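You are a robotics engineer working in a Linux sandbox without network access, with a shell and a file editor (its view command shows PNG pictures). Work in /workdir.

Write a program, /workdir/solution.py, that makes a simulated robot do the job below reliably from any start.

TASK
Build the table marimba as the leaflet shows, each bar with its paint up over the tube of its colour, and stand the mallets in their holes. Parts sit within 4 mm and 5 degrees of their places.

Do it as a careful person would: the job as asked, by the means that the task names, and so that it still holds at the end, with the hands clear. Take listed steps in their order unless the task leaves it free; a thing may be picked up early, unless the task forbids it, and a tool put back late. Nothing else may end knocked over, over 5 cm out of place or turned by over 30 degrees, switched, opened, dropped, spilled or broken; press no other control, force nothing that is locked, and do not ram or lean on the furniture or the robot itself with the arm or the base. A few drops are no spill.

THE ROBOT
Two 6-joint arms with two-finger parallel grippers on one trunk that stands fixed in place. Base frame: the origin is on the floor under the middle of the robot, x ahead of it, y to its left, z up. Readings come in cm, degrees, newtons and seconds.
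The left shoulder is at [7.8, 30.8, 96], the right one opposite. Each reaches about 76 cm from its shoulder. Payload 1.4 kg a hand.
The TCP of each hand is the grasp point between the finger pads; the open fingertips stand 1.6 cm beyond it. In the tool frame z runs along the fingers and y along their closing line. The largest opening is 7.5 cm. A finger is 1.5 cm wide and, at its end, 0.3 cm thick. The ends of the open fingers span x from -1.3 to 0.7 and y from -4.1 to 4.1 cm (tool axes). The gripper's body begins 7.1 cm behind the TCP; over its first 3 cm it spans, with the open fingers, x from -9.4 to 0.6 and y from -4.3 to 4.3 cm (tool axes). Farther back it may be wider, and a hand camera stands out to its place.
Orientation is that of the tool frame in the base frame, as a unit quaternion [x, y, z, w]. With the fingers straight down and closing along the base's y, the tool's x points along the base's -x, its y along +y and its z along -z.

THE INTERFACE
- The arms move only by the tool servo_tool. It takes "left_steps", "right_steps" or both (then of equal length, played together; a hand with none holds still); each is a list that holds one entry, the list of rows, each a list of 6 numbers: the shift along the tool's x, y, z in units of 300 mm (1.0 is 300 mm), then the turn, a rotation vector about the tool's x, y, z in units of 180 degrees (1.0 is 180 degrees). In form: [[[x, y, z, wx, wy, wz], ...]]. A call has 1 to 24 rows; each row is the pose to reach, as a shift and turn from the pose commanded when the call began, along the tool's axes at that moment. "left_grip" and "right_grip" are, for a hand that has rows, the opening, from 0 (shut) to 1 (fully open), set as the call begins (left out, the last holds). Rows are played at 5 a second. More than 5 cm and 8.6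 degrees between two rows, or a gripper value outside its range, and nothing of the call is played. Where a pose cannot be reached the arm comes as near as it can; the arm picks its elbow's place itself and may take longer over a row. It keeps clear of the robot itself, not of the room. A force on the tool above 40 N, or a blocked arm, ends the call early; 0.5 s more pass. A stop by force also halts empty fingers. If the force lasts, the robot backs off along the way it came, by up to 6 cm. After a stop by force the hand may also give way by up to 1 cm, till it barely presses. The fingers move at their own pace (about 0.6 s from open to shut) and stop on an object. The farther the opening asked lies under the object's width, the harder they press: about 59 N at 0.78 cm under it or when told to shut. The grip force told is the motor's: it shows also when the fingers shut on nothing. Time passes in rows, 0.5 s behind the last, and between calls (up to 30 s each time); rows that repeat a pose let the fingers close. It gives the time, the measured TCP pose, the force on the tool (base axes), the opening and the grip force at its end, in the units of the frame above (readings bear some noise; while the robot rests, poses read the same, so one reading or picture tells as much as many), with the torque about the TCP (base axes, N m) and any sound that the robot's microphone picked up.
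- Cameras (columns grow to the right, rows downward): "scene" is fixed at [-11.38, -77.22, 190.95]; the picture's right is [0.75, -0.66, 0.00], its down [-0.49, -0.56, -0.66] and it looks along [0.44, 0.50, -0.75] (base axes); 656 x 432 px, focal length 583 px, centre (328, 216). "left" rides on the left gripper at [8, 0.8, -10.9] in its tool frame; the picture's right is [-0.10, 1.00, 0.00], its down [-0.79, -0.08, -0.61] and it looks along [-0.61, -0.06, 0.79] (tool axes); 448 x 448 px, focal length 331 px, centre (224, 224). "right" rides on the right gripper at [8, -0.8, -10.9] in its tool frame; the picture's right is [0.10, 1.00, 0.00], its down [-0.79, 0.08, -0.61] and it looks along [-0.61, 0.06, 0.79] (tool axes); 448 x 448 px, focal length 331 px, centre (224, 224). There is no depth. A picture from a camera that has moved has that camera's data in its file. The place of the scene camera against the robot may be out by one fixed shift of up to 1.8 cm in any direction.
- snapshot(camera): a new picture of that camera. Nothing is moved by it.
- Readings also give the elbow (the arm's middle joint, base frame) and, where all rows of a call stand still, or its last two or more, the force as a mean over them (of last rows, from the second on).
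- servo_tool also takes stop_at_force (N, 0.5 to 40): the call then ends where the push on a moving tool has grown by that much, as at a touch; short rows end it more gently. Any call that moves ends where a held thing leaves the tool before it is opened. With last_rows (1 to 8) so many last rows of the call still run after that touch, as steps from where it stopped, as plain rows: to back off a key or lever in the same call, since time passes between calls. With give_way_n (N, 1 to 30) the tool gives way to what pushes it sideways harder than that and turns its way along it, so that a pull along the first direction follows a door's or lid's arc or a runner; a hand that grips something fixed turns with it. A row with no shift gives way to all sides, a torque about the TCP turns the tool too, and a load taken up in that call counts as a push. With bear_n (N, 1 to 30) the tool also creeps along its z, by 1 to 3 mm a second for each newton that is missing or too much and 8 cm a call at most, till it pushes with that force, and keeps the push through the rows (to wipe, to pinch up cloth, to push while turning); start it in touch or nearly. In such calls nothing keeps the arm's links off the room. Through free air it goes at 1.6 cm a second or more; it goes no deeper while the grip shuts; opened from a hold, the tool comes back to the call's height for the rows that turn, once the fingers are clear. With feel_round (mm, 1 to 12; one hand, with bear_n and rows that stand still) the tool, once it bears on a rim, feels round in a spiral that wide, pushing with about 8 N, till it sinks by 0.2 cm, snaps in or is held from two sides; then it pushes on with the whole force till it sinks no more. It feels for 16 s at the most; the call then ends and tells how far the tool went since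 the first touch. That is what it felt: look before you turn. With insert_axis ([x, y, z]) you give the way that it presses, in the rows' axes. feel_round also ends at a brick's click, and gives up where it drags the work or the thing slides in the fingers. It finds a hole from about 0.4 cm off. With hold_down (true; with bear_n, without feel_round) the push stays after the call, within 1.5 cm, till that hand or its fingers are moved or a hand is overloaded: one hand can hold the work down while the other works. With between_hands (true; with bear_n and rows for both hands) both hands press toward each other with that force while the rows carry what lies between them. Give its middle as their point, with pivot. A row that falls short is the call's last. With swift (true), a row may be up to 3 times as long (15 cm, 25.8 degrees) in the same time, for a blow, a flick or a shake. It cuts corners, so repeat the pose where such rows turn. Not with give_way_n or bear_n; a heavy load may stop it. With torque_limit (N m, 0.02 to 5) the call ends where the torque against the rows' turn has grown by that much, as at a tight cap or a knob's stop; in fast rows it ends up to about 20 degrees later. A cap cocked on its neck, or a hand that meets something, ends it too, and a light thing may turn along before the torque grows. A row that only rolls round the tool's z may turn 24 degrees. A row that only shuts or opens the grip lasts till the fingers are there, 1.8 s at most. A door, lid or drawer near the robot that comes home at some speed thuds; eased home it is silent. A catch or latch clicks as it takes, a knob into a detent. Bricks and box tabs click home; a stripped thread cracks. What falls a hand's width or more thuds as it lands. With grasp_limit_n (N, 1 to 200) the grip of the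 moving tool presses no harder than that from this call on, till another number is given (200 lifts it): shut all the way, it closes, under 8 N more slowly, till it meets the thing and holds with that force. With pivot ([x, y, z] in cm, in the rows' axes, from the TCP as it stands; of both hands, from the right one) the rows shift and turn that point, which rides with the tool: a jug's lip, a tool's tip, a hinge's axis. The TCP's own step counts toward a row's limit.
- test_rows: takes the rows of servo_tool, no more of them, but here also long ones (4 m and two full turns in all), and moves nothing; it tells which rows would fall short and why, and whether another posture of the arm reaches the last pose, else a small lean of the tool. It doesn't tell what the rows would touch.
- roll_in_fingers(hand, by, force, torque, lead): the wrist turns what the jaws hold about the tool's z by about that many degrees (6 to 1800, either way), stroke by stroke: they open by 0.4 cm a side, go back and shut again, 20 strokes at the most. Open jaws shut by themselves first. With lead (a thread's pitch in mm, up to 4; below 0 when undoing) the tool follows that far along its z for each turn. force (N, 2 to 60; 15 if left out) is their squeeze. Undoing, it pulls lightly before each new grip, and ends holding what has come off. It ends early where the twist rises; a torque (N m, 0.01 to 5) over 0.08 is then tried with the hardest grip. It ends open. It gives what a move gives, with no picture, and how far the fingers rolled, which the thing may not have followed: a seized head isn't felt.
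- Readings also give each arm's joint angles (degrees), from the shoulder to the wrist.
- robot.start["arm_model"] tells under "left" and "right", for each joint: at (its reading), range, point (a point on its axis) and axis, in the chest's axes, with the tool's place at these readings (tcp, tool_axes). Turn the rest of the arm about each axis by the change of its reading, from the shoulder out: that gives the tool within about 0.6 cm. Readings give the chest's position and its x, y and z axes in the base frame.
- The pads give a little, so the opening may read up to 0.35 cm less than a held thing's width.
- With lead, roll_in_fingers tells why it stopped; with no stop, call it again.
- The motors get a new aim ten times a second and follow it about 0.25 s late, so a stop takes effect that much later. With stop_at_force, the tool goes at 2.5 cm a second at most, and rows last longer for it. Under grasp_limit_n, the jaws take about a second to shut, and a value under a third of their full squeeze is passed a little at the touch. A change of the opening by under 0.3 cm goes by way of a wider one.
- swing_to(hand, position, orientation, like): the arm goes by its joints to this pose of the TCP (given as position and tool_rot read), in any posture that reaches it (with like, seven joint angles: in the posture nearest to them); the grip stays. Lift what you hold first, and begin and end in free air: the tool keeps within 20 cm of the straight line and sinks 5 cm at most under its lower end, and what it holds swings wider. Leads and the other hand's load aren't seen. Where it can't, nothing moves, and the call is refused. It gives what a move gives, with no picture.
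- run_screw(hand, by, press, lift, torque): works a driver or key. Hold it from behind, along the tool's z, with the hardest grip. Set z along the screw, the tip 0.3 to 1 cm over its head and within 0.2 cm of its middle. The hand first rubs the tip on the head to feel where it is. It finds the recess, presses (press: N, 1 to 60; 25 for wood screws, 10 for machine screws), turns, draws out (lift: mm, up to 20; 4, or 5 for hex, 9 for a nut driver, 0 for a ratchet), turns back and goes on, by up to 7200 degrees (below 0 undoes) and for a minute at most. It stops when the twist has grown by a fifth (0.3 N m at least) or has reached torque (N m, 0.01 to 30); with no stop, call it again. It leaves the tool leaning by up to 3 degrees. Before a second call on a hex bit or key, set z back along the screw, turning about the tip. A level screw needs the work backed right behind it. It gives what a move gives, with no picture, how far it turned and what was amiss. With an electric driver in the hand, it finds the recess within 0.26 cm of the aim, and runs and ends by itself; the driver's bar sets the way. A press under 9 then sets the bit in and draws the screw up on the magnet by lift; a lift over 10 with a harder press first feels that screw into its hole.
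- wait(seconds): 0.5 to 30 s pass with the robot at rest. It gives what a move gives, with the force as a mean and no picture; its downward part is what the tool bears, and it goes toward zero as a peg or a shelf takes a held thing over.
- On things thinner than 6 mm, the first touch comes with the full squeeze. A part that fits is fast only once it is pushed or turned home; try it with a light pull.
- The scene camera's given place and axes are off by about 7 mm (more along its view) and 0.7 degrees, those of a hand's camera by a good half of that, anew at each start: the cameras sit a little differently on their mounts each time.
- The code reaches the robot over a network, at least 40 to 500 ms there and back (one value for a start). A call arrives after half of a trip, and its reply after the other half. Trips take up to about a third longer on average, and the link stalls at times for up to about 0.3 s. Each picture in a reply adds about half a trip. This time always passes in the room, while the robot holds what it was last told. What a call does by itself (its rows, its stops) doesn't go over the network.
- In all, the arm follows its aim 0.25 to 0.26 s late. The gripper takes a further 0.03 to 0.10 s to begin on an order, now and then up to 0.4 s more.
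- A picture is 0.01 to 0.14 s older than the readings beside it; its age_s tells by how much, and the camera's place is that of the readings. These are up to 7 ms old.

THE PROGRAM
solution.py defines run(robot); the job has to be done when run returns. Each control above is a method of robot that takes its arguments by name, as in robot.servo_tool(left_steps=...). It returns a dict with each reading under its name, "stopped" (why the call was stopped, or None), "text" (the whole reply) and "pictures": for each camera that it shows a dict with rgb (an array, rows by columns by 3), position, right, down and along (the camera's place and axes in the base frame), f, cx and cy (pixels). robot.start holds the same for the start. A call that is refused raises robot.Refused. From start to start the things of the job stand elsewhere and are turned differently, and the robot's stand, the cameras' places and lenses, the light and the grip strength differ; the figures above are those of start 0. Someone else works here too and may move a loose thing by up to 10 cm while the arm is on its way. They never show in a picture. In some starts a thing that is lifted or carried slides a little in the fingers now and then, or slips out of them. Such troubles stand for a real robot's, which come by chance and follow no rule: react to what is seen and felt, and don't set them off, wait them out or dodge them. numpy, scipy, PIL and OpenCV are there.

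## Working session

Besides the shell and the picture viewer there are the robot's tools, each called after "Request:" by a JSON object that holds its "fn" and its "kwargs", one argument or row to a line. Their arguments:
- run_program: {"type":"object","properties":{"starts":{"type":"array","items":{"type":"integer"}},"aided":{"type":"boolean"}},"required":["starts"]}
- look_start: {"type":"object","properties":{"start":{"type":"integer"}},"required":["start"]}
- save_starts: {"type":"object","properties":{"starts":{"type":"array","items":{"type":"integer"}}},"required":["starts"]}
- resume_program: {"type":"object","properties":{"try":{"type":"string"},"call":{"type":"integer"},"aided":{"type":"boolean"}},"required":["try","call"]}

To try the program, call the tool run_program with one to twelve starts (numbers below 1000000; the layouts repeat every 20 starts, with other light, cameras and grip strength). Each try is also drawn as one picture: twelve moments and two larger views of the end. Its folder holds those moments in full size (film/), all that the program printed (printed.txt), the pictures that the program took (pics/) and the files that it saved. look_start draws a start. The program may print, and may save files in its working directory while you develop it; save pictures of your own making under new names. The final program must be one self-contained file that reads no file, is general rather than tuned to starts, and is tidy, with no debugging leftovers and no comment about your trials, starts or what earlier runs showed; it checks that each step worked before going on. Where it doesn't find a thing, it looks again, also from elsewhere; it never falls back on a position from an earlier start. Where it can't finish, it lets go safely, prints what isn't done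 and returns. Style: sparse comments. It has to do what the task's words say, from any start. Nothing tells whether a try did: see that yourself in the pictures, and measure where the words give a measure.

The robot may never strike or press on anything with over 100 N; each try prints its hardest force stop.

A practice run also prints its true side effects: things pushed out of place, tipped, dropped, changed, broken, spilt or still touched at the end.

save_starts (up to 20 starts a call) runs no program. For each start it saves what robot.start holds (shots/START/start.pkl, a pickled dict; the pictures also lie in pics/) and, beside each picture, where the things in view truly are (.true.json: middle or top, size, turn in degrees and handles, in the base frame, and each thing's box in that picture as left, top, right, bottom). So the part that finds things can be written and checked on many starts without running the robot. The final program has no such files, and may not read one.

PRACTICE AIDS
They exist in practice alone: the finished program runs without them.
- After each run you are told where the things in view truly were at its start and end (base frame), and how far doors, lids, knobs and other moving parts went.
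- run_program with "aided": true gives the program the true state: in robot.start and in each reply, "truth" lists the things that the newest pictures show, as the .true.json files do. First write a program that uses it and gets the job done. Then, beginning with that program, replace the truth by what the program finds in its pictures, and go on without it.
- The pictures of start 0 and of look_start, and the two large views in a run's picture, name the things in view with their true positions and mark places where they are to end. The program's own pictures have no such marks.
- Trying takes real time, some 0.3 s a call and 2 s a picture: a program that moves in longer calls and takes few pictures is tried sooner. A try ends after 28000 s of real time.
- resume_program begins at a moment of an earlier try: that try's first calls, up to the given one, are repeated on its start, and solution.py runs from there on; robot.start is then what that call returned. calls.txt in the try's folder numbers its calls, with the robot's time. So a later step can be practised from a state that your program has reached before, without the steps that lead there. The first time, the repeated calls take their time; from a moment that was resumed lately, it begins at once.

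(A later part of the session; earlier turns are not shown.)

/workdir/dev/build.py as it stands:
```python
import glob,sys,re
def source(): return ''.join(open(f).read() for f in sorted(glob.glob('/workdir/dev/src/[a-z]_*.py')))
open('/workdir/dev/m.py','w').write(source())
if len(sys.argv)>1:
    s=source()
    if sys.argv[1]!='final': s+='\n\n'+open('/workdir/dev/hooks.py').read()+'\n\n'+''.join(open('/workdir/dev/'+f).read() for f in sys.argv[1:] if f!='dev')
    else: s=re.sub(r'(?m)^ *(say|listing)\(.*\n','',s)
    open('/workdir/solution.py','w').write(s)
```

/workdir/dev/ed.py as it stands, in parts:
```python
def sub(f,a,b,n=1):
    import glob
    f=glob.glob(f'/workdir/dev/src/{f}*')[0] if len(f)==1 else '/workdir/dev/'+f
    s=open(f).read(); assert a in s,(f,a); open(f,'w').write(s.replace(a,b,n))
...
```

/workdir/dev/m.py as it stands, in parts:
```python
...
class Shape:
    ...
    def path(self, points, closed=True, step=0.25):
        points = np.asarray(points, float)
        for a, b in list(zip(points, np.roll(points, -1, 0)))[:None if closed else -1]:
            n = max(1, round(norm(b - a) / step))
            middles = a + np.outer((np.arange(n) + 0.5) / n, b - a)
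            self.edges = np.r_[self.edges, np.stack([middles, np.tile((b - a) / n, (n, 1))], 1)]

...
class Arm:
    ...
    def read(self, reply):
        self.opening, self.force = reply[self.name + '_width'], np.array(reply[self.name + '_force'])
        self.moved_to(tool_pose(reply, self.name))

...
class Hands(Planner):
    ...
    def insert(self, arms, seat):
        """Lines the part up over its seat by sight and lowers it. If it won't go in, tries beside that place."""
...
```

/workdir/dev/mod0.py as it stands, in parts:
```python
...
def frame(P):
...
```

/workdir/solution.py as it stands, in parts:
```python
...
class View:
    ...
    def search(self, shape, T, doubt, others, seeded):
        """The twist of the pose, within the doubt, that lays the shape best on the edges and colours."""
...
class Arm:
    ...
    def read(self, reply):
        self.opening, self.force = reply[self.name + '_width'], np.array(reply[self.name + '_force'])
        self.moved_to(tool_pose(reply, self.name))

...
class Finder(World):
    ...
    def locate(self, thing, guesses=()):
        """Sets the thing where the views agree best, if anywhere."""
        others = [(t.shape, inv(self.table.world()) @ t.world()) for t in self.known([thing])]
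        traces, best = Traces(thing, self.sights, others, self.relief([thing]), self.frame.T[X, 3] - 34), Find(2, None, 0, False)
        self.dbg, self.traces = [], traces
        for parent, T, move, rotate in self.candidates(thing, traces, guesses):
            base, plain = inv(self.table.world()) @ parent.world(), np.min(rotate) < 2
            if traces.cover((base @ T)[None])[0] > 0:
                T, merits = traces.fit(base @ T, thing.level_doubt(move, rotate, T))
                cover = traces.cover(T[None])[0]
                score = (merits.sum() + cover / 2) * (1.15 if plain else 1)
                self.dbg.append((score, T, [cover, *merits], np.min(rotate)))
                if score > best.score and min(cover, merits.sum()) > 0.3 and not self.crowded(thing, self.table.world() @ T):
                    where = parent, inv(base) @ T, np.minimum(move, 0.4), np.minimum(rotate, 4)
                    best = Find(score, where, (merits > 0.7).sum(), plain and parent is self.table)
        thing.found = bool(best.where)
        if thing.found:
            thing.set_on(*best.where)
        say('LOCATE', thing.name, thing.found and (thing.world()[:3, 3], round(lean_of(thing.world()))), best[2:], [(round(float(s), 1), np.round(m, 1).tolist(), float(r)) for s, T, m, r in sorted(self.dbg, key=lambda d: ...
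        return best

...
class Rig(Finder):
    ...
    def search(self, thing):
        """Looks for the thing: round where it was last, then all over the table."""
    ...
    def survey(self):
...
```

```bash
cd /workdir/dev; cat src/h_hands.py
```

```text
# ---------------------------------------------------------------- planning grips

Holds = namedtuple('Holds', 'poses costs widths')
Plan = namedtuple('Plan', 'score arm hold width goal', defaults=[None] * 4)
Options = namedtuple('Options', 'pose ease turn')
SPARE = 1.75  # how much wider than a part the jaws come to it


def likenesses(thing):
    """The turns that leave the thing looking the same."""
    return turn(Z, np.arange(0, 360, 180 if thing.kind in ('bar', 'rail') else 10))


def tip_drop(tilt):
    """How far the lowest point of the fingers lies under the TCP."""
    return 1.6 * np.cos(tilt * RAD) + 0.55 * abs(np.sin(tilt * RAD))


def tube_holds(k, fallen):
    top, tilt = TUBE_HEIGHT[k], np.r_[0:63:4.0, 68:181:8.0, -172:0:8.0]
    on_collar = (shift(z=top - 0.9 + 0.3 * np.cos(tilt * RAD)) @ reaching(0, tilt) @ shift(z=-0.9),
                 np.minimum(abs(tilt - 25) / 100 + 0.15 * (tilt < 0), 0.5), np.full(len(tilt), 2 * COLLAR_RADIUS))
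    on_body = shift(z=1.1) @ reaching(0, np.arange(124, 261, 8)) @ shift(z=-0.9), np.full(18, 0.6), np.full(18, 3.38 - 0.1 * k)
    roll, short = grid([90, -90], [0, 0.4, 0.8])
    on_ends = shift(z=top / 2) @ turn(Y, 90) @ turn(Z, roll) @ shift(z=-short), 0.4 + short / 4, np.full(6, top)
    kinds = [on_ends, on_body, on_collar][2 if not fallen else 0 if top < FULL_OPENING - 0.5 else 1:]
    return Holds(*map(np.concatenate, zip(*kinds)))


def holds(thing):
    """Hand poses in the thing's frame, what speaks against each, and how wide the thing is between the jaws."""
    if thing.kind == 'tube':
        return tube_holds(thing.number, thing.fallen)
    if thing.kind == 'bar':
        tilt, back = grid(np.arange(0, 51, 5.0), np.arange(0, BAR_LENGTH[thing.number] / 2 - 2, 1.25))
        return Holds(shift(-back, 0, 0.2 + tip_drop(tilt)) @ reaching(0, tilt), abs(tilt - 25) / 100 + back / 25, np.full(len(tilt), BAR_WIDTH))
    tilt, low, short = grid(np.arange(64, 96, 5.0), [0, 1.5, 3, 3.6], [0.5, 1.15])
    blind = MALLET_HALF - low > 7  # the hand's camera does not see the tip
    costs = (tilt - 64) / 120 + 0.45 * blind + (low > 3) / 20 + 0.3 * (short > 1)
    return Holds(shift(z=-low) @ reaching(0, tilt) @ shift(z=-short), costs, np.full(len(tilt), 1.0))


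def pin_holds(side):
    heading, tilt = grid(np.arange(-45, 46, 7.5), np.arange(16, 68, 3.0))
    on_pin = shift(0, side * END_PIN, FELT_TOP + 0.3 + tip_drop(tilt)) @ turn(Z, heading) @ shift(-0.8 * np.sin(tilt * RAD))
    return Holds(on_pin @ reaching(0, tilt), abs(tilt - 30) / 150 + abs(heading) / 300, 0.3)


class Planner(Rig):
    def ease(self, arm, poses, obstacles, opening, ground=5):
        """From 0 to 1: how well the arm can work at each pose; below 0 where it cannot."""
        flat = poses.reshape(-1, 4, 4)
        q, room = arm.solve(flat)
        score = np.minimum(np.minimum(room, arm.solve(shift(z=2.5) @ flat)[1] + 1) / 12 - 0.1, 1)
        i = np.nonzero(score > 0)[0]
        if len(i):
            gaps = np.min([self.clearance(arm, shift(z=up) @ flat[i], obstacles, opening, ground=ground) for up in (0, 1.5)], 0)
            score[i] = np.minimum(score[i], gaps / 0.8 - 0.1) * (1 - abs(q[i, 4:]).sum(1) / 1500)
        return score.reshape(poses.shape[:-2])

    def options(self, thing, T, obstacles, spare=SPARE, lift=0.0):
        """For each arm and hold: how well it suits the thing at a pose, and which likeness of the thing suits it best."""
        alike, (grips, _, widths) = likenesses(thing), holds(thing)
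        poses = (shift(z=lift) @ T @ alike)[:, None] @ grips
        slopes = abs(poses[..., Z, Y])
        ease = np.full((2, *slopes.shape), -1.0)
        for width in set(widths):
            chosen = (widths == width) & (slopes < (0.75 if thing.fallen else 0.25))
            for k, arm in enumerate(self.arms):
                ease[k, chosen] = self.ease(arm, poses[chosen], obstacles, min(width + spare, FULL_OPENING)) * (1 - slopes[chosen] ** 2)
        return Options(T, ease.max(1), alike[ease.argmax(1)])

    def link(self, thing, here, there):
        """The best way to take the thing at one pose and to let go of it at another; its score is below 0 if there is none."""
        grips, costs, widths = holds(thing)
        least = np.minimum(here.ease, there.ease)
        scores = np.where(least > 0, least * (1 + 0.1 * (here.ease + there.ease) - costs), -1)
        k = np.unravel_index(scores.argmax(), scores.shape)
        return Plan(scores[k], self.arms[k[0]], here.turn[k] @ grips[k[1]], widths[k[1]], there.pose @ there.turn[k] @ inv(here.turn[k]))

    def free_spots(self, thing, obstacles):
        """Poses on the table with room all round, in the part of it where the job's things lay."""
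        lying = {'bar': np.eye(4), 'mallet': turn(Y, 87.5), 'tube': turn(Y, 87 - 1.3 * thing.number)}[thing.kind]
        stances = turn(Z, np.arange(0, 180 if thing.kind == 'bar' else 360, 15)) @ lying
        points = thing.shape.outline(np.array([0, 99.0, 0]))[0]
        if thing.kind == 'tube':
            stances = np.r_[[np.eye(4)] * 8, stances[:len(stances) * thing.fallen]]
        stances = shift(z=-place(stances, points)[..., Z].min(1)) @ stances
        x, y, k = grid(np.arange(30, 62, 2.0), np.arange(-60, 70, 2.0), np.arange(len(stances)))
        poses = self.table.world() @ shift(x, y) @ stances[k]
        points = place(poses, points[::8])
        inside = (points[..., :2] @ self.region[:, :2].T + self.region[:, 2]).max((1, 2)) < 0
        room = np.min([obstacles.distance(points[inside] + [0, 0, up], 0) for up in (0, 4, 8)], 0)
        return RANDOM.permutation(poses[inside][room > 1.6])[:1500]

    def stopover(self, thing, here, there, keep_free, dead_end=-1.0):
        """The best first step to a spot on the table from which the thing can go on to its place.

        A spot from which it cannot go on scores dead_end.
        """
        obstacles, best = self.obstacles([thing]), Plan(-1)
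        spots = self.free_spots(thing, Solids.join([obstacles, keep_free]))
        if here.ease.max() <= 0 or not len(spots):
            return best
        sides = turn(Z, [-60, -30, 0, 30, 60, 180] if thing.kind == 'tube' else [0, 180])
        grips, costs, _ = holds(thing)
        grips = (spots[:, None] @ sides)[:, :, None] @ grips[::3]
        handy = (abs(grips[..., Z, Y]) < 0.25) & (grips[..., Z, Z] < -0.6)
        reach = np.array([(arm.solve(grips)[1] * handy).max(1).clip(0, 20) / 20 for arm in self.arms])
        worths = (np.maximum.reduceat(o.ease.clip(0) * (1 - costs), range(0, len(costs), 3), 1) for o in (here, there))
        come, go = ((reach * worth[:, None]).max((0, 2)) for worth in worths)
        detour = (norm(spots[:, :3, 3] - here.pose[:3, 3]) + norm(spots[:, :3, 3] - there.pose[:3, 3])) / 400
        promise = np.minimum(come, np.maximum(go, dead_end)) * (1 - detour) * RANDOM.uniform(0.6, 1, len(spots))
        for tried, k in enumerate(np.argsort(-promise)[:150]):
            midway = self.options(thing, spots[k], obstacles)
            first = self.link(thing, here, midway)
            score = min(first.score, max(self.link(thing, midway, there).score, dead_end)) * (1 - detour[k])
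            if score > best.score:
                best = first._replace(score=score)
            if best.score > max(0.9 - tried / 60, 0.25):
                break
        return best

    def pin_plan(self, rail, goal):
        """Holds on the rail's end pins for both hands."""
        obstacles, plans = self.obstacles([rail]), []
        for arm in self.arms:
            grips, costs, width = pin_holds(arm.side)
            here, there = (self.ease(arm, T @ grips, obstacles, width + SPARE) for T in (rail.world(), goal))
            least = np.minimum(here, there)
            scores = np.where(least > 0, least * (1 + 0.1 * (here + there) - costs), -1)
            plans.append(Plan(scores.max(), arm, grips[scores.argmax()], width, goal))
        return plans


# ---------------------------------------------------------------- taking and putting

Seat = namedtuple('Seat', 'pose entry release')  # in the frame; the heights over it at which the part enters and is let go


def seat_of(kind, k):
    if kind == 'tube':
        return Seat(shift(0, SLOT_Y[k], SHELF_TOP + COLLAR - TUBE_HEIGHT[k]), TUBE_HEIGHT[k] - COLLAR, 1.6)
    if kind == 'bar':
        return Seat(shift(0, SLOT_Y[k], BOARD_TOP + FELT_TOP), PIN_TOP - FELT_TOP, 1.0)
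    side = 1 - 2 * k
    if kind == 'rail':
        slant = np.arctan2(DOWEL_X[1] - DOWEL_X[-1], 2 * BOARD_Y) / RAD
        return Seat(shift(side * (DOWEL_X[1] + DOWEL_X[-1]) / 2, 0, BOARD_TOP) @ turn(Z, -side * slant), DOWEL_TOP - BOARD_TOP, 0.0)
    return Seat(shift(0, side * BOARD_Y, BOARD_TOP + MALLET_HALF - MALLET_DEPTH), MALLET_DEPTH, 0.0)


class Hands(Planner):
    def hover(self, arm, T, height):
        """The pose raised by the height, or by as much of it as the arm can reach."""
        poses = shift(z=np.linspace(height, 0, 9)) @ T
        return poses[(arm.solve(poses)[1] > 1).argmax()]

    def watch(self, arm, thing):
        """Looks, and makes sure that the thing is about where it was."""
        before = thing.world()
        if thing not in self.look(arm, [] if arm.held or thing.fallen else [thing]):
            raise Trouble(f'the {thing.name} is not in sight')
        if gap_between(before, thing.world())[0] > 1.5:
            raise Trouble(f'the {thing.name} has moved')

    def inspect(self, arms):
        """Makes sure that the hands still hold their things, and measures how. Returns all that the hands' cameras saw."""
        return sum((self.inspect_hand(arm, arm.held, arm.held.match) for arm in arms), [])

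    def inspect_hand(self, arm, held, match):
        if abs(arm.opening - self.width + 0.1) > 0.12 + 0.1 * self.width:
            raise Trouble(f'the {held.name} is not between the fingers')
        held.slide((0.04, 0.01, 0.04), 0.7 if held.kind == 'rail' else (0.15, 0.7, 0.15))
        for scale, least in ((0, match - 0.15), (1, 0), (2.5, 0)):
            held.slide(scale * np.array([0.3, 0.03, 0.3]), scale * np.array([1, 4, 1]))
            seen = self.look(arm)
            if held in seen and held.match > least:
                return seen
            say('  RELOOK', held.name, match, held.match)
        raise Trouble(f'the {held.name} is not in sight')

    def lift(self, thing, arms, there):
        """Lifts the held thing straight up till it is clear of what it lay on or in."""
        heights = np.arange(2, 9)
        points = place(shift(z=heights) @ there, thing.shape.outline(np.array([99.0, 0, 0]))[0])
        height = heights[(self.obstacles(self.rail_ends).distance(points, 0) > 0.6).argmax()]
        self.glide({arm: self.hover(arm, arm.pose(), height) for arm in arms}, 1)

    def take(self, thing, plans):
        self.load, self.width, self.doubted = thing, plans[0].width, [thing]
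        if len(plans) == 1:
            self.take_turn(plans[0].arm)
        for plan in plans:
            self.travel(plan.arm, self.hover(plan.arm, thing.world() @ plan.hold, 5), plan.width + SPARE)
        thing.nudge(0.3, 1)
        for height, pace in ((2.2, 1.5), (0.9, 1), (0, 0.5)):
            for plan in plans:
                self.watch(plan.arm, thing)
            goals = {plan.arm: shift(z=height) @ thing.world() @ plan.hold for plan in plans}
            self.glide(goals, pace)
        if thing.kind == 'mallet':
            self.glide(goals, push=(0, 0, -1))  # the fingertips must get well past the middle of the thin shaft
        elif max(gap_between(arm.pose(), goal)[0] for arm, goal in goals.items()) > 0.35:
            self.glide(goals)
        self.grip({plan.arm: 0 for plan in plans})
        there, thing.found, self.origin = thing.world(), False, (thing.parent, thing.T)
        for plan, held in zip(plans, self.rail_ends if thing.kind == 'rail' else [thing]):
            askew = log(inv(plan.arm.pose()) @ there @ plan.hold) * [1, 0, 1, thing.kind == 'rail', 1, thing.kind == 'rail']
            held.set_on(plan.arm.hand, exp(askew) @ inv(plan.hold), 0, 0)
            held.slide((0.2, 0.1, 0.2), (1.5, 3, 1.5))
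            plan.arm.held, held.match = held, 0.0
        self.lift(thing, [plan.arm for plan in plans], there)
        self.inspect([plan.arm for plan in plans])

    def lower(self, arms, seat, heights, pace, press=0.0, offsets=(0, 0)):
        poses = self.frame.world() @ shift(*np.transpose(offsets), np.array(heights)) @ seat.pose
        rolls = np.array([log(inv(self.frame.world() @ seat.pose) @ arm.held.world())[3 + Y] for arm in arms])
        rolls -= rolls.mean()  # two hands cannot twist a rail
        self.glide({arm: poses @ turn(Y, roll) @ inv(arm.held.T) for arm, roll in zip(arms, rolls)}, pace, (0, 0, -press))

    def misses(self, arms, seat):
        """From where the held things' holes or tips belong to where they are, in the frame's axes."""
        return np.concatenate([place(inv(self.frame.world()) @ a.held.world(), a.held.shape.probes) - place(seat.pose, a.held.shape.probes)
                               for a in arms])

    def line_up(self, arms, seat):
        self.frame.nudge(0.05, 0.1)
        for height in (1.0, 0.65, 0.45, 0.45):
            self.lower(arms, seat, seat.entry + height, 0.5)
            self.expect_frame(self.inspect(arms))
            say('  hover', height, self.misses(arms, seat).ravel())
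            if height < 1 and norm(self.misses(arms, seat)[:, :2]).max() < 0.16:
                break

    def expect_frame(self, seen):
        if not any(self.frame in (thing, thing.parent) for thing in seen):
            self.doubted.append(self.frame)
            raise Trouble('the frame is not in sight')

    def insert(self, arms, seat):
        """Lines the part up over its seat by sight and lowers it. If it won't go in, tries beside that place."""
        for attempt, aside in enumerate([(0, 0), (0, 0), (0.35, 0), (-0.35, 0), (0, -0.3), (0, 0.3), (0.6, 0), (-0.6, 0)]):
            aim = seat._replace(pose=shift(*aside) @ seat.pose)
            self.line_up(arms, aim)
            self.lower(arms, aim, seat.entry - 0.3, 0.25)
            for depth, offsets in ((0.4, (0, 0)), (0.6, np.r_[ring(0.3, 0, 6)[:, :2], [[0, 0]]])):
                self.lower(arms, aim, seat.entry - depth, 0.4, 1.2, offsets)
                self.inspect(arms)
                say('  DOWN' if len(offsets) == 2 else '  WIGGLE', arms[0].held.name, attempt, (self.misses(arms, seat) - [0, 0, seat.entry]).ravel(), [a.force for a in arms])
                heights = self.misses(arms, seat)[:, Z]
                if heights.max() < seat.entry - 0.45:
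                    self.lower(arms, seat, min(seat.release, heights.min()), 0.6, 0.0 if seat.release else 0.8)
                    say('  DEEP', self.misses(arms, seat).ravel(), [a.force for a in arms])
                    return
        raise Trouble(f'the {arms[0].held.name} does not go in')

    def let_go(self, thing, arms, parent, T, move, rotate):
        """Opens the hands and draws them back. The thing is expected at a pose on its parent."""
        self.grip({arm: self.width + (0.9 if thing.kind == 'bar' else 1.3) for arm in arms})
        for arm in arms:
            arm.held.found, arm.held = False, None
        thing.set_on(parent, T, move, rotate)
        self.glide({arm: self.raised(arm, arm.pose() @ shift(z=-5 if thing.kind == 'mallet' else -2.5), arm.pose()[Z, 3] + 2.5) for arm in arms})

    def carry(self, arms, goal):
        """Brings the held thing to just above a pose."""
        if arms[0].held.kind == 'rail':
            start, top = arms[0].held.world(), shift(z=1.5) @ goal
            low, high = sorted((start, top), key=lambda T: T[Z, 3])
            corner = shift(-1, 0, high[Z, 3] - low[Z, 3]) @ low
            way = np.concatenate([between(a, b, eased(int(gap_between(a, b)[0] / 1.5) + 1)) for a, b in ((start, corner), (corner, top))])
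            fade = np.linspace(1, 0, len(way))
            self.follow({arm: arm.solve(way @ exp(np.outer(fade, log(inv(start) @ arm.held.world()))) @ inv(arm.held.T))[0] for arm in arms})
        else:
            self.travel(arms[0], self.hover(arms[0], goal @ inv(arms[0].held.T), 1.8))
        for arm in arms:
            arm.held.slide((0.15, 0.05, 0.15), (0.7, 2, 0.7))

    def lay(self, thing, arms, parent, T):
        """Lowers the held thing to a pose on the table or the frame, and lets go."""
        for height, pace in ((0.6, 1.5), (-0.1, 0.4)):
            for arm in arms:
                self.look(arm)
            self.glide({arm: shift(z=height) @ parent.world() @ T @ inv(arm.held.T) for arm in arms}, pace)
        astray = (inv(parent.world()) @ arms[0].held.world() - T)[:2, 3]
        thing.fallen = lean_of(T) > 1 or abs(T[Z, 3]) > 0.1
        self.let_go(thing, arms, parent, shift(*astray) @ T, *((0.3, 4) if thing.fallen else ((0.3, 0.3, 0.03), (0.2, 0.2, 2))))

    def set_down(self, thing, plan):
        self.take(thing, [plan])
        self.carry([plan.arm], plan.goal)
        self.inspect([plan.arm])
        self.lay(thing, [plan.arm], self.table, inv(self.table.world()) @ plan.goal)
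        self.watch(plan.arm, thing)

    def fit_in(self, thing, plans, seat):
        arms = [plan.arm for plan in plans]
        seat = seat._replace(pose=inv(self.frame.world()) @ plans[0].goal)
        self.take(thing, plans)
        self.carry(arms, self.frame.world() @ shift(z=seat.entry) @ seat.pose)
        self.expect_frame(self.inspect(arms))
        self.insert(arms, seat)
        self.frame.nudge(0.1, 0.2)
        thing.fallen = False
        self.let_go(thing, arms, self.frame, seat.pose, (0.08, 0.08, 0.1 if thing.kind == 'mallet' else 0.6), (1.5, 1.5, 0.3))
        for arm in arms:
            self.watch(arm, thing)
        say('RESULT', thing.name, log(inv(seat.pose) @ thing.T))
```

```bash
cd /workdir/dev; cat src/i_job.py; cat hooks.py
```

```text
# ---------------------------------------------------------------- the job

GOOD = 0.55  # the score of a plan that needs no bettering
PATIENCE = 40
EASY_REACH, NEAR_REACH = 66, 47
DOT = Solids.hull(np.r_[ring(0.1, -0.1, 8), ring(0.1, 0.1, 8)])
MIDDLE = Solids.hull(np.r_[corners(-40, 0, -16, 16, 0), corners(-40, 0, -16, 16, 3)])  # before the frame: where parts change hands
# where a fingertip may work on a bar: how far beyond its far edge, how far from its end, and how well that works
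TOUCHES = ((0.9, 2.2, 1), (0.5, 2.2, 0.6), (0.5, 1, 0.4), (0.5, 6, 0.3), (-0.6, 1, 0.05), (-1.5, 1, 0.02))
Stroke = namedtuple('Stroke', 'score arm path passes push')  # the poses of the hand and of the bar, in the bar's frame


def toward(arm, point):
    """The level direction from a point to the arm's shoulder, and the distance."""
    way = (arm.base[:3, 3] - point) * [1, 1, 0]
    return unit(way), norm(way)


class Builder(Hands):
    def steps(self):
        """The leaflet's steps, each a list of seats with the parts that can fill them."""
        tubes, bars = ([(seat_of(t.kind, t.number), [t]) for t in parts] for parts in (self.tubes, self.bars))
        rails, mallets = ([(seat_of(t.kind, t.number), parts) for t in parts] for parts in (self.rails, self.mallets))
        return tubes[:4], tubes[4:], rails[:1], rails[1:], bars[:4], bars[4:], mallets

    def sits(self, thing, seat):
        if not thing.found or thing.parent is not self.frame:
            return False
        miss = place(thing.T, thing.shape.probes)[:, None] - place(seat.pose, thing.shape.probes)
        miss[..., Z] = np.maximum(miss[..., Z], -miss[..., Z] / 3)  # a part cannot sink in too far
        return norm(miss / [0.6, 0.6, 0.35]).min(0).max() < 1 and lean_of(thing.T) < 4.5

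    def open_seats(self, step):
        """The seats of a step that are still empty, each with a part for it."""
        return [(seat, thing) for seat, parts in step if not any(self.sits(t, seat) for t in parts)
                for thing in parts if not any(self.sits(thing, s) for s, _ in sum(self.steps(), []))]

    def draw_in(self):
        """Draws an end of the frame nearer if the far rail's place would be hard to reach."""
        for arm in self.arms:
            excess = toward(arm, place(self.frame.world() @ seat_of('rail', 0).pose, [0, arm.side * END_PIN, 0]))[1] - EASY_REACH
            if excess < 1.5:
                continue
            hold = shift(-4 - 0.4 * arm.side, BOARD_Y * arm.side, BOARD_TOP - 0.8 + tip_drop(40)) @ reaching(0, 40)
            self.doubted = [self.frame]
            self.take_turn(arm)
            self.travel(arm, shift(z=3.5) @ self.frame.world() @ hold, 4.0)
            for height in (1.5, 0):
                self.watch(arm, self.frame)
                self.glide({arm: shift(z=height) @ self.frame.world() @ hold}, 0.7)
            self.grip({arm: 0})
            pivot = shift(0, -BOARD_Y * arm.side)
            swing = pivot @ turn(Z, arm.side * min(1.2 * excess + 0.5, 6.5) / (2 * BOARD_Y) / RAD) @ inv(pivot)
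            self.glide({arm: self.frame.world() @ swing @ hold}, 0.5)
            self.grip({arm: 4.0})
            self.frame.T = self.frame.T @ swing
            self.frame.nudge(1, 2.5)
            self.glide({arm: shift(z=4) @ arm.pose()})
            self.search(self.frame)

    def nearest_arm(self, thing):
        return min(self.arms, key=lambda arm: toward(arm, thing.world()[:3, 3])[1])

    def lanes(self, but):
        """The room that the bars on the table need to be dragged to within easy reach."""
        rooms = []
        for bar in self.loose_parts():
            way, distance = toward(self.nearest_arm(bar), bar.world()[:3, 3])
            if bar.kind == 'bar' and bar is not but:
                rooms += [bar.shape.fences.moved(shift(*way * d) @ bar.world()) for d in np.arange(min(distance - NEAR_REACH, 15), 0, -4)]
        return Solids.join(rooms)

    def loose_parts(self):
        return [t for t in self.known() if t.parent is self.table and t.kind in ('bar', 'tube')]

    def nearer_parts(self, bar, arm):
        """The loose parts between the bar and the arm, the nearest first."""
        parts = sorted(self.loose_parts(), key=lambda t: toward(arm, t.world()[:3, 3])[1])
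        return parts[:parts.index(bar)]

    def swings(self, bar, arm):
        """Ways to turn the bar about one end that make it easier to take or, while it cannot be taken, bring it nearer.

        Each is given as the poses that the bar passes, the side that leads, and its worth.
        """
        fixtures, pivot = self.obstacles(self.loose_parts()), shift(x=-0.35 * BAR_LENGTH[bar.number])
        now = max(self.options(bar, bar.world(), self.obstacles([bar])).ease.max(), 0)
        for T, side in itertools.product(bar.world() @ likenesses(bar), (1, -1)):
            for angle in (12, 20, 35, 50, 65, 80):
                poses = T @ pivot @ turn(Z, side * np.linspace(0, angle, 2 + angle // 10)) @ inv(pivot)
                if fixtures.distance(place(poses[1:], bar.shape.edges[::4, 0]), 0).min() < 0.8:
                    break
                eases = np.sort(self.options(bar, poses[-1], fixtures).ease.max(0))
                nearer = angle > 12 and toward(arm, poses[-1, :3, 3])[1] < toward(arm, T[:3, 3])[1] - 0.5
                if eases[-1] > now + 0.05 or nearer and not now:
                    yield poses, side, (0.3 + max(eases[-12], 0) - angle / 400) * (1 if nearer else 0.1)

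    def stroke(self, bar):
        """The best swing of the bar that shut fingertips can give it: behind its far edge, or else pressed on its top."""
        arm, best = self.nearest_arm(bar), Stroke(0, None, None, None, None)
        obstacles, way = self.obstacles([bar, *self.nearer_parts(bar, arm)]), toward(arm, bar.world()[:3, 3])[0]
        heading, tilt, roll = grid([-20, 0, 20], np.arange(25, 66, 4), np.arange(-90, 91, 30))
        hands = reaching(np.arctan2(-way[Y], -way[X]) / RAD + heading, tilt) @ turn(Z, roll)
        tips = place(hands, np.r_[FINGER[2:5], FINGER[2:5] * [1, -1, 1]])
        hands = shift(*-tips[np.arange(len(tips)), tips[..., Z].argmin(1)].T) @ hands
        centres, radii = arm.balls(hands, 0)
        costs = abs(roll) / 600 + abs(tilt - 30) / 150 + 0.25 * ((centres[..., Z] - radii)[:, radii > 0].min(1) < BAR_TOP)
        for poses, side, worth in self.swings(bar, arm):
            for beyond, inset, share in TOUCHES[:None if len(poses) < 5 else 3]:
                tip = [BAR_LENGTH[bar.number] / 2 - inset, -side * (BAR_WIDTH / 2 + beyond), 0.5 if beyond > 0 else BAR_TOP]
                points = place(poses, [tip])
                paths = shift(*np.moveaxis(points, -1, 0)) @ hands
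                ease = self.ease(arm, paths[[0, len(paths) // 2, -1]], obstacles, 0, ground=1.5).min(0)
                scores = share * worth * np.minimum(ease, 0.3) * (1 - costs)
                if scores.max() > best.score:
                    push = (0, 0, -1.3) if beyond > 0 else 2.4 * unit(points[-1, 0] - points[0, 0]) - [0, 0, 4]
                    best = Stroke(scores.max(), arm, inv(bar.world()) @ paths[:, scores.argmax()], inv(bar.world()) @ poses, push)
        return best

    def room_for(self, bar, stroke):
        """The room near the table that the bar and the hand's body pass in a stroke."""
        centres, radii = stroke.arm.balls(bar.world() @ stroke.path, 0)
        i, k = np.nonzero((radii > 0) & (centres[..., Z] - radii < self.table.T[Z, 3] + BAR_TOP + 0.3))
        return Solids.join([bar.shape.fences.moved(T) for T in bar.world() @ stroke.passes[1:]]
                           + [DOT.moved(shift(*centre), radius - 0.7) for centre, radius in zip(centres[i, k], radii[k])])

    def drag(self, bar, stroke):
        arm, self.doubted = stroke.arm, [bar]
        self.take_turn(arm)
        self.travel(arm, self.hover(arm, bar.world() @ stroke.path[0], 3.5), 0)
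        bar.nudge(0.3, 1)
        for height in (1.4, 0):
            self.watch(arm, bar)
            self.glide({arm: shift(z=height) @ bar.world() @ stroke.path[0]}, 0.6)
        path = bar.world() @ stroke.path
        self.glide({arm: path[0]}, push=np.multiply(stroke.push, [0, 0, 1]))
        self.glide({arm: path[1:]}, 1, stroke.push)
        self.glide({arm: [path[-1], self.hover(arm, path[-1], 4)]})
        bar.T, bar.found = bar.T @ stroke.passes[-1], False
        self.search(bar)

    def weigh(self, thing, seat):
        obstacles = self.obstacles([thing])
        return (self.options(thing, thing.world(), obstacles),
                self.options(thing, self.frame.world() @ seat.pose, obstacles, 0.3, seat.release))

    def plans(self, thing, seat):
        if thing.kind == 'rail':
            return self.pin_plan(thing, self.frame.world() @ seat.pose)
        return [self.link(thing, *self.weigh(thing, seat))]

    def work_closer(self, bar, keep_free):
        """Swings the bar, or first clears a part out of its way; False if neither can be done."""
        stroke = self.stroke(bar)
        if not stroke.arm:
            return False
        room = self.room_for(bar, stroke)
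        for part in self.nearer_parts(bar, stroke.arm):
            if room.distance(place(part.world(), part.shape.edges[::2, 0])[None], 0)[0] < 0.8:
                if self.shift_toward(part, seat_of(part.kind, part.number), 0, [room, *keep_free]):
                    return True
        self.drag(bar, stroke)
        return True

    def shift_toward(self, thing, seat, least, keep_free=()):
        """One step on the table that makes the thing easier to mount than a score; False if there is none."""
        here, there = self.weigh(thing, seat)
        if least > there.ease.max():
            return False
        plan, taken = Plan(-1), Solids.join([self.lanes(thing), *keep_free])
        if keep_free:
            plan = self.stopover(thing, here, there, Solids.join([taken, MIDDLE.moved(self.frame.world())]), 0.5)
        if plan.score < 0.1:
            plan = self.stopover(thing, here, there, taken)
        if plan.score <= 0 and thing.fallen:
            plan = self.stopover(thing, here, there, Solids(), 0.3)
        awkward = plan.score < 0.3 and here.ease.max() < 0.6 or max(plan.score, least) <= 0
        if awkward and thing.kind == 'bar' and thing.parent is self.table and not thing.fallen and self.work_closer(thing, keep_free):
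            return True
        if plan.score > least:
            self.set_down(thing, plan)
        return plan.score > least

    def advance(self, jobs):
        """Does the easiest thing that brings a part nearer to its seat. Fallen parts come first, as they may lie on others."""
        self.doubted, due = [], [thing for _, thing in jobs]
        for thing in [self.frame] + due:
            if not thing.found:
                return self.search(thing)
            if thing.parent is self.frame and not thing.fallen:
                thing.fallen = True
                return self.confirm(thing)
        if not any(rail.parent is self.frame for rail in self.rails):
            self.draw_in()
        for thing in self.loose_parts():
            if thing.fallen and thing not in due and self.shift_toward(thing, seat_of(thing.kind, thing.number), 0):
                return
        choices = [(self.plans(thing, seat), seat, thing) for seat, thing in jobs]
        choices = [(min(p.score for p in plans), plans, seat, thing) for plans, seat, thing in choices]
        for score, plans, seat, thing in sorted(choices, key=lambda c: c[3].world()[X, 3] / 200 - max(c[0], 0) - 2 * c[3].fallen):
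            if score < GOOD and thing.kind != 'rail' and self.shift_toward(thing, seat, max(score + 0.15, 0)):
                return
            if score > 0:
                return self.fit_in(thing, plans, seat)
        self.doubted = due[:1]
        raise Trouble(f'no way to mount the {due[0].name}')

    def under(self, arm):
        """The pose on the table at which the arm's load would rest if lowered straight down."""
        T = inv(self.table.world()) @ arm.held.world()
        x, y, z = place(T, np.r_[arm.held.shape.spots, arm.held.shape.skin]).T
        return shift(z=(self.relief([arm.held, *self.rail_ends])(x, y) - z).max()) @ T

    def recover(self):
        """Gets the hands empty and clear, and looks again for what is in doubt."""
        thing = self.load
        for arm in self.arms:
            if arm.held and arm.opening < 0.12:
                thing.parent, thing.T, thing.fallen = self.table, self.under(arm), True
                arm.held.found, arm.held = False, None
        holding = [arm for arm in self.arms if arm.held]
        for arm in self.arms:
            if not arm.held and arm.pose()[Z, 3] < 98:
                self.grip({arm: arm.opening + 1})
                self.glide({arm: self.raised(arm, arm.pose(), arm.pose()[Z, 3] + 3)})
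        if holding:
            self.lift(thing, holding, holding[0].held.world())
            self.carry(holding, self.origin[0].world() @ self.origin[1])
            self.lay(thing, holding, *self.origin)
        while self.doubted:
            self.search(self.doubted[-1])
            self.doubted.pop()

    def look_over(self):
        """Looks at the marimba from both ends. A part that is not seen in its place is looked for."""
        parts, self.doubted = self.bars + self.mallets, []
        for side in (-1, 1):
            seen = self.peek(place(self.frame.world(), [0, 12 * side, 18]), 36, [])
            parts = [thing for thing in parts if thing not in seen or thing.match < 0.5]
        for thing in parts:
            say('UNSEEN', thing.name, thing.match)
            thing.fallen = True
            self.search(thing)

    def jobs(self):
        return next(filter(None, map(self.open_seats, self.steps())), [])

    def undone(self):
        return list(dict.fromkeys(thing for step in self.steps() for _, thing in self.open_seats(step)))

    def work(self):
        """Goes through the leaflet. After a trouble it tries again, for as long as the job gets on."""
        patience, fewest, trouble = PATIENCE, len(self.undone()), None
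        while patience > 0:
            try:
                if trouble:
                    self.recover()
                    trouble = None
                if not self.jobs():
                    self.look_over()
                if not self.jobs():
                    return
                self.advance(self.jobs())
            except Trouble as new:
                trouble = new
            patience -= 20 if isinstance(trouble, Lost) else 4 if trouble else 1
            if len(self.undone()) < fewest:
                patience, fewest = PATIENCE, len(self.undone())
        raise trouble or Trouble('the job does not get on')

    def build(self):
        self.survey()
        self.region = ConvexHull(np.concatenate([place(t.world(), t.shape.skin)[:, :2] for t in self.known()])).equations
        listing(self)
        self.work()

    def finish(self):
        """Puts down what is still held, and takes the hands clear."""
        holding = [arm for arm in self.arms if arm.held]
        if holding:
            with suppress(Trouble):
                self.lay(self.load, holding, self.table, self.under(holding[0]))
        for arm in self.arms:
            with suppress(Trouble):
                self.park(arm)


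def run(robot):
    builder = Builder(robot)
    try:
        builder.build()
    except (Trouble, robot.Refused) as trouble:
        print('Stopped:', trouble)
    builder.finish()
    left = [thing.name for thing in builder.undone()]
    print('Not in place: ' + ', '.join(left) if left else 'The marimba is built.')
# ================= development hooks (not part of the final program)
import pickle as _pk, time as _tm, os as _os, traceback as _tb
np.set_printoptions(suppress=True, precision=2, linewidth=220)
DEV = dict(calls=0, pics=0, t=0, f=None)
def say(*a):
    if DEV['f'] is None: DEV['f'] = open('log.txt', 'a', buffering=1)
    print(f"[{DEV['calls']} t={DEV['t']:.0f}]", *a, file=DEV['f'])
def get_state(w):
    ix = {id(n): k for k, n in enumerate(w.belief.nodes)}
    def enc(v): return ('node', ix[id(v)]) if id(v) in ix else ('val', v)
    def st(o): return {k: enc(v) for k, v in o.__dict__.items() if k not in ('belief', 'shape', 'slot')}
    return _pk.dumps(dict(P=w.belief.P, nodes=[st(n) for n in w.belief.nodes], arms=[st(a) for a in w.arms], extra={k: getattr(w, k) for k in ('tints', 'region') if hasattr(w, k)}))
def set_state(w, s):
    s = _pk.loads(s); n = len(s['P']); w.belief.P[:] = 0; w.belief.P[:n, :n] = s['P']
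    for o, d in list(zip(w.belief.nodes, s['nodes'])) + list(zip(w.arms, s['arms'])):
        for k, (kind, v) in d.items(): setattr(o, k, w.belief.nodes[v] if kind == 'node' else v)
    w.__dict__.update(s['extra'])
class Spy:
    def __init__(s, robot): s.r = robot; s.start = robot.start; s.Refused = robot.Refused; s.last = None
    def __getattr__(s, name):
        def call(**kw):
            r = getattr(s.r, name)(**kw); DEV['calls'] += 1; DEV['t'] = r.get('t', DEV['t']); s.last = r
            if name == 'snapshot': DEV['pic'] = r['pictures'][kw['camera']]; DEV['truth'] = r.get('truth')
            else:
                DEV['reply'] = r
                for l in r['text'].split('\n'):
                    if l and not (l.startswith(('t:', 'left_', 'right_', 'chest')) or 'joints allow' in l): say('   >>', l)
            return r
        return call
_digest, _measure, _seek, _fit, _follow = World.digest, World.measure, World.seek, View.fit, Rig.follow
def _f(s, shape, T, doubt, others, seeded=False):
    f = _fit(s, shape, T, doubt, others, seeded); s.__dict__.setdefault('fits', []).append((shape, T, f, seeded)); return f
View.fit = _f
def fits_text(w, view, seen):
    names = {id(t.shape): ('+' if t in seen else '-') + t.name for t in w.things + w.rail_ends}
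    return ' | '.join(f"{'?' * sd}{names.get(id(s), 'fing')} {f.length:.0f} e{f.edges:.2f} c{f.colour:.1f}/{f.paint:.1f}/{f.spots} s{f.surprise:.0f}" for s, T, f, sd in view.__dict__.get('fits', []) if f and (not sd or f.edges > .5))
def _d(w, arm, view, wanted):
    if DEV.get('offline'): return _digest(w, arm, view, wanted)
    _os.makedirs('st', exist_ok=True); n = DEV['pics']; DEV['pics'] += 1; before = get_state(w); t0 = _tm.process_time(); p0 = arm.pose()
    seen = _digest(w, arm, view, wanted)
    pic = dict(DEV.get('pic') or w.robot.start['pictures'][arm.name]); pic['rgb'] = cv2.imencode('.png', pic['rgb'])[1]
    _pk.dump(dict(before=before, after=get_state(w), arm=arm.name, pic=pic, wanted=[w.things.index(t) for t in wanted], seen=[(w.things + w.rail_ends).index(t) for t in seen], truth=DEV.get('truth'), calls=DEV['calls']), open(f'st/{n}.pkl', 'wb'))
    say(f'PIC {n} {arm.name} at', arm.pose()[:3, 3], 'corr', log(inv(p0) @ arm.pose()), f'{_tm.process_time() - t0:.1f}s', fits_text(w, view, seen))
    return seen
World.digest = _d
def _fo(w, paths, grips=None, **o):
    q0 = {a: a.joints.true() for a in paths}
    ok = False
    try: _follow(w, paths, grips, **o); ok = True
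    finally: _mv(w, paths, q0, ok)
def _mv(w, paths, q0, ok):
    for a, p in paths.items():
        g = a.at(p[-1]); last = p[-1] - (p[-2] if len(p) > 1 else q0[a])
        say(f'mv {a.name} n={len(p)} to', g[:3, 3], 'err', a.pose()[:3, 3] - g[:3, 3], 'dq', a.joints.true() - p[-1], 'last', last, 'F', a.force, 'w', a.opening, '' if ok else 'SHORT')
Rig.follow = _fo
_play = Rig.play
def _pp(w, moves, grips=None):
    rec = {a.name: dict(q0=a.joints.q.copy(), c0=inverse(a.base, a.command)[0], c=inverse(a.base, m)[0], held=a.held and a.held.name, call=DEV['calls']) for a, m in moves.items()}
    ok = _play(w, moves, grips)
    for a in moves: rec[a.name].update(q1=a.joints.q.copy(), ok=ok, F=a.force, grip=bool(grips))
    if not DEV.get('offline'): _pk.dump(rec, open('moves.pkl', 'ab'))
    return ok
Rig.play = _pp
def checkpoint(w, tag):
    _os.makedirs('ck', exist_ok=True); _pk.dump(get_state(w), open(f"ck/{DEV['calls']}.pkl", 'wb')); say('CHECKPOINT', DEV['calls'], tag)
def resume(w, folder):
    """restores the checkpoint whose arm readings match robot.start"""
    import glob
    best = None
    for f in glob.glob(folder + '/ck/*.pkl'):
        s = _pk.load(open(f, 'rb')); set_state(w, s)
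        d = sum(abs(a.joints.q - inverse(a.base, tool_pose(w.robot.start, a.name))[0]).sum() for a in w.arms)
        if best is None or d < best[0]: best = (d, f, s)
    set_state(w, best[2]); DEV['calls'] = int(_os.path.basename(best[1])[:-4]); say('RESUMED', best[:2])
    for a in w.arms: a.read(w.robot.start)
def listing(w):
    for t in w.things:
        T = t.world(); say('   ', t.name, t.found, T[:3, 3], 'yaw %.1f' % yaw_of(T))
    for a in w.arms: say('   ', a.name, 'off', a.joints.offset, 'cam', log(inv(a.mount) @ a.camera.T), 'sd', np.sqrt(np.diag(a.hand.belief.P)[a.joints.slot]))
    say('    table', w.table.T[2, 3])
def traced(cls, name, show=lambda *a, **k: ''):
    f = getattr(cls, name)
    def g(w, *a, **k):
        say(name.upper(), show(*a, **k))
        try: return f(w, *a, **k)
        except Trouble as e:
            if not hasattr(e, 'told'): e.told = 1; say('TROUBLE', e, [f'{x.name}:{x.lineno}' for x in _tb.extract_tb(e.__traceback__) if x.name != 'g'])
            raise
    setattr(cls, name, g)
def _pl(p): return f'{p.arm.name} score {p.score:.2f} tilt {180 - lean_of(p.hold):.0f} hold {p.hold[:3, 3]} goal {p.goal[:3, 3]} yaw {yaw_of(p.goal):.0f}'
traced(Builder, 'fit_in', lambda t, ps, seat: f'{t.name} at {t.world()[:3, 3]} ' + ' & '.join(map(_pl, ps)))
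traced(Builder, 'set_down', lambda t, p: f'{t.name} at {t.world()[:3, 3]} yaw {yaw_of(t.world()):.0f} ' + _pl(p))
traced(Builder, 'drag', lambda t, s: f'{t.name} at {t.world()[:3, 3]} yaw {yaw_of(t.world()):.0f} score {s.score:.2f} n {len(s.path)} push {s.push[2]} tilt {180 - lean_of(s.path[0]):.0f} q {s.arm.solve(t.world() @ s.path[0])[0].round()} -> {(t.world() @ s.passes[-1])[:2, 3]} {yaw_of(t.world() @ s.passes[-1]):.0f}')
traced(Builder, 'search', lambda t: t.name)
traced(Builder, 'look_over'); traced(Builder, 'recover')
_adv = Builder.advance
def _a(w, *a):
    checkpoint(w, 'advance')
    try: return _adv(w, *a)
    except Trouble as e:
        if not hasattr(e, 'told'): say('TROUBLE', e)
        raise
Builder.advance = _a
_run = run
def run(robot):
    try: _run(Spy(robot))
    except Exception: say(_tb.format_exc()); print(_tb.format_exc()[-300:])
```

```bash
cd /workdir/dev; cat > e_.py <<'EOF'
from ed import *
sub('f', "        self.dbg, self.traces = [], traces\n", "")
sub('f', "                self.dbg.append((score, T, [cover, *merits], np.min(rotate)))\n", "")
sub('f', ", best[2:], [(round(float(s), 1), np.round(m, 1).tolist(), float(r)) for s, T, m, r in sorted(self.dbg, key=lambda d: -d[0])[:3]])", ", round(best.score, 1), best[2:])")
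sub('i', """        self.survey()
        self.region""", """        self.survey()
        if not self.frame.found:
            self.search(self.frame)
        self.region""")
EOF
python e_.py; python build.py final; python -m pyflakes /workdir/solution.py 2>&1 | head; python -c "
import ast,sys
s=open('/workdir/solution.py').read(); ast.parse(s); print(len(s.splitlines()), 'lines', max(map(len,s.splitlines())))"; grep -n "say(\|listing\|dbg" /workdir/solution.py; grep -n "#" /workdir/solution.py | grep -v -- "-----"; cat ed.py; cat sm.py | head -40
```

```text
python3.13: No module named pyflakes
1917 lines 154
237:        self.painted = None  # tells which points of its surface have the first of its two colours
395:# hue and its spread; the range of saturation; the range of saturation plus brightness against the table (logarithms)
673:DRAG = np.array([0.28, 1.0, 0.47, 0.45, 0.36, 0.32])  # joint friction: how far each joint trails its command
674:STIFFNESS = np.array([140, 140, 140, 17.5, 17.5, 17.5])  # N cm for each degree
776:ANYWHERE = (3, 3, 0.03), (0.2, 0.2, 10)  # the doubt about a first guess on the table
777:TUMBLES = {  # how a part may lie after a fall
798:        self.sights = deque(maxlen=3)  # the last views, each with the table's pose in it
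800:        self.load, self.width, self.origin = None, 0.0, None  # the part in hand, its width there, and where it was taken
1058:GAP = 2.2  # what a travelling arm keeps from all else
1234:        speed = np.minimum(np.minimum(way + 1.5, way[-1] - way) / 2.4 + 0.4, 2.4 if arm.held else 3.2)  # after a brisk stop the arm sways
1321:SPARE = 1.75  # how much wider than a part the jaws come to it
1353:    blind = MALLET_HALF - low > 7  # the hand's camera does not see the tip
1453:Seat = namedtuple('Seat', 'pose entry release')  # in the frame; the heights over it at which the part enters and is let go
1517:            self.glide(goals, push=(0, 0, -1))  # the fingertips must get well past the middle of the thin shaft
1533:        rolls -= rolls.mean()  # two hands cannot twist a rail
1624:GOOD = 0.55  # the score of a plan that needs no bettering
1628:MIDDLE = Solids.hull(np.r_[corners(-40, 0, -16, 16, 0), corners(-40, 0, -16, 16, 3)])  # before the frame: where parts change hands
1629:# where a fingertip may work on a bar: how far beyond its far edge, how far from its end, and how well that works
1631:Stroke = namedtuple('Stroke', 'score arm path passes push')  # the poses of the hand and of the bar, in the bar's frame
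1651:        miss[..., Z] = np.maximum(miss[..., Z], -miss[..., Z] / 3)  # a part cannot sink in too far
def sub(f,a,b,n=1):
    import glob
    f=glob.glob(f'/workdir/dev/src/{f}*')[0] if len(f)==1 else '/workdir/dev/'+f
    s=open(f).read(); assert a in s,(f,a); open(f,'w').write(s.replace(a,b,n))
def cut(f,a,b,new):
    """replaces from a up to (not including) b"""
    import glob
    f=glob.glob(f'/workdir/dev/src/{f}*')[0] if len(f)==1 else '/workdir/dev/'+f
    s=open(f).read(); i=s.index(a); j=s.index(b,i+1) if b else len(s); open(f,'w').write(s[:i]+new+s[j:])
import sys,glob,re
for d in sorted(glob.glob(f'/workdir/runs/{sys.argv[1]}*')):
    o=[]
    for l in open(d+'/log.txt'):
        m=re.match(r'\[(\d+) t=\d+\] +(\S+) ?(.*)',l)
        if not m:
            if 'Error' in l: o.append(l.strip())
            continue
        c,k,r=m.groups()
        if k in ('FIT_IN','SET_DOWN','DRAG'): o.append({'FIT_IN':'+','SET_DOWN':'>','DRAG':'~'}[k]+r[:3])
        elif k=='hover' and r.startswith('1.0'): o[-1]+="'"
        elif k=='WIGGLE': o[-1]+='w'
        elif k=='RELOOK': o[-1]+='r'
        elif k=='DROP': o[-1]+='D'
        elif k=='GIVEUP': o.append('GIVEUP'+r.split(']')[0])
        elif k=='TROUBLE' and 'on purpose' in r: pass
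        elif k=='TROUBLE': o.append(f'!{c}({r.split("[")[0].strip()})')
        elif k=='>>' and 'stops so far' not in r: o.append(f'>>{c}({r[:60]})')
    print(d.split('/')[-1],' '.join(o))
```

```bash
cd /workdir/dev; cat > unused.py <<'EOF'
import ast,re,collections
s=open('/workdir/solution.py').read(); t=ast.parse(s)
loads=collections.Counter()
for n in ast.walk(t):
    if isinstance(n,ast.Name) and isinstance(n.ctx,ast.Load): loads[n.id]+=1
    if isinstance(n,ast.Attribute) and isinstance(n.ctx,ast.Load): loads[n.attr]+=1
for n in ast.walk(t):
    if isinstance(n,(ast.FunctionDef,ast.ClassDef)) and not loads[n.name] and n.name not in('run','__init__'): print('def',n.name)
    if isinstance(n,ast.Attribute) and isinstance(n.ctx,ast.Store) and not loads[n.attr]: print('attr',n.attr)
    if isinstance(n,ast.alias) and not loads[n.asname or n.name]: print('import',n.name)
for n in t.body:
    if isinstance(n,ast.Assign):
        for m in ast.walk(n):
            if isinstance(m,ast.Name) and isinstance(m.ctx,ast.Store) and not loads[m.id]: print('const',m.id)
for f in ast.walk(t):
    if isinstance(f,ast.FunctionDef):
        st={m.id for m in ast.walk(f) if isinstance(m,ast.Name) and isinstance(m.ctx,ast.Store)}|{a.arg for a in f.args.args}
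        ld={m.id for m in ast.walk(f) if isinstance(m,ast.Name) and isinstance(m.ctx,ast.Load)}
        u=st-ld-{'_','self'}
        if u: print('local',f.name,u)
EOF
python unused.py; python build.py dev; cp -r src bak/src_028
```

```text
attr force
local insert {'attempt'}
```

```bash
cd /workdir/dev; cat > e_.py <<'EOF'
from ed import *
sub('e', "self.opening, self.force = reply[self.name + '_width'], np.array(reply[self.name + '_force'])", "self.opening = reply[self.name + '_width']")
sub('hooks.py', "_digest, _measure,", """_read = Arm.read
def _r(a, reply): _read(a, reply); a.force = np.array(reply[a.name + '_force'])
Arm.read = _r
_digest, _measure,""")
sub('h', "for attempt, aside in enumerate([(0, 0), (0, 0), (0.35, 0), (-0.35, 0), (0, -0.3), (0, 0.3), (0.6, 0), (-0.6, 0)]):", "for aside in ((0, 0), (0, 0), (0.35, 0), (-0.35, 0), (0, -0.3), (0, 0.3), (0.6, 0), (-0.6, 0)):")
sub('h', "arms[0].held.name, attempt,", "arms[0].held.name, aside,")
EOF
python e_.py; python build.py final; python unused.py; python build.py dev; rm -r bak/src_028; cp -r src bak/src_028; python -c "
import sys; sys.path.insert(0,'/workdir'); import solution; print('ok')"; df -h /workdir | tail -1
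```

```text
ok
/dev/vda        252G   16G   67G  19% /
```

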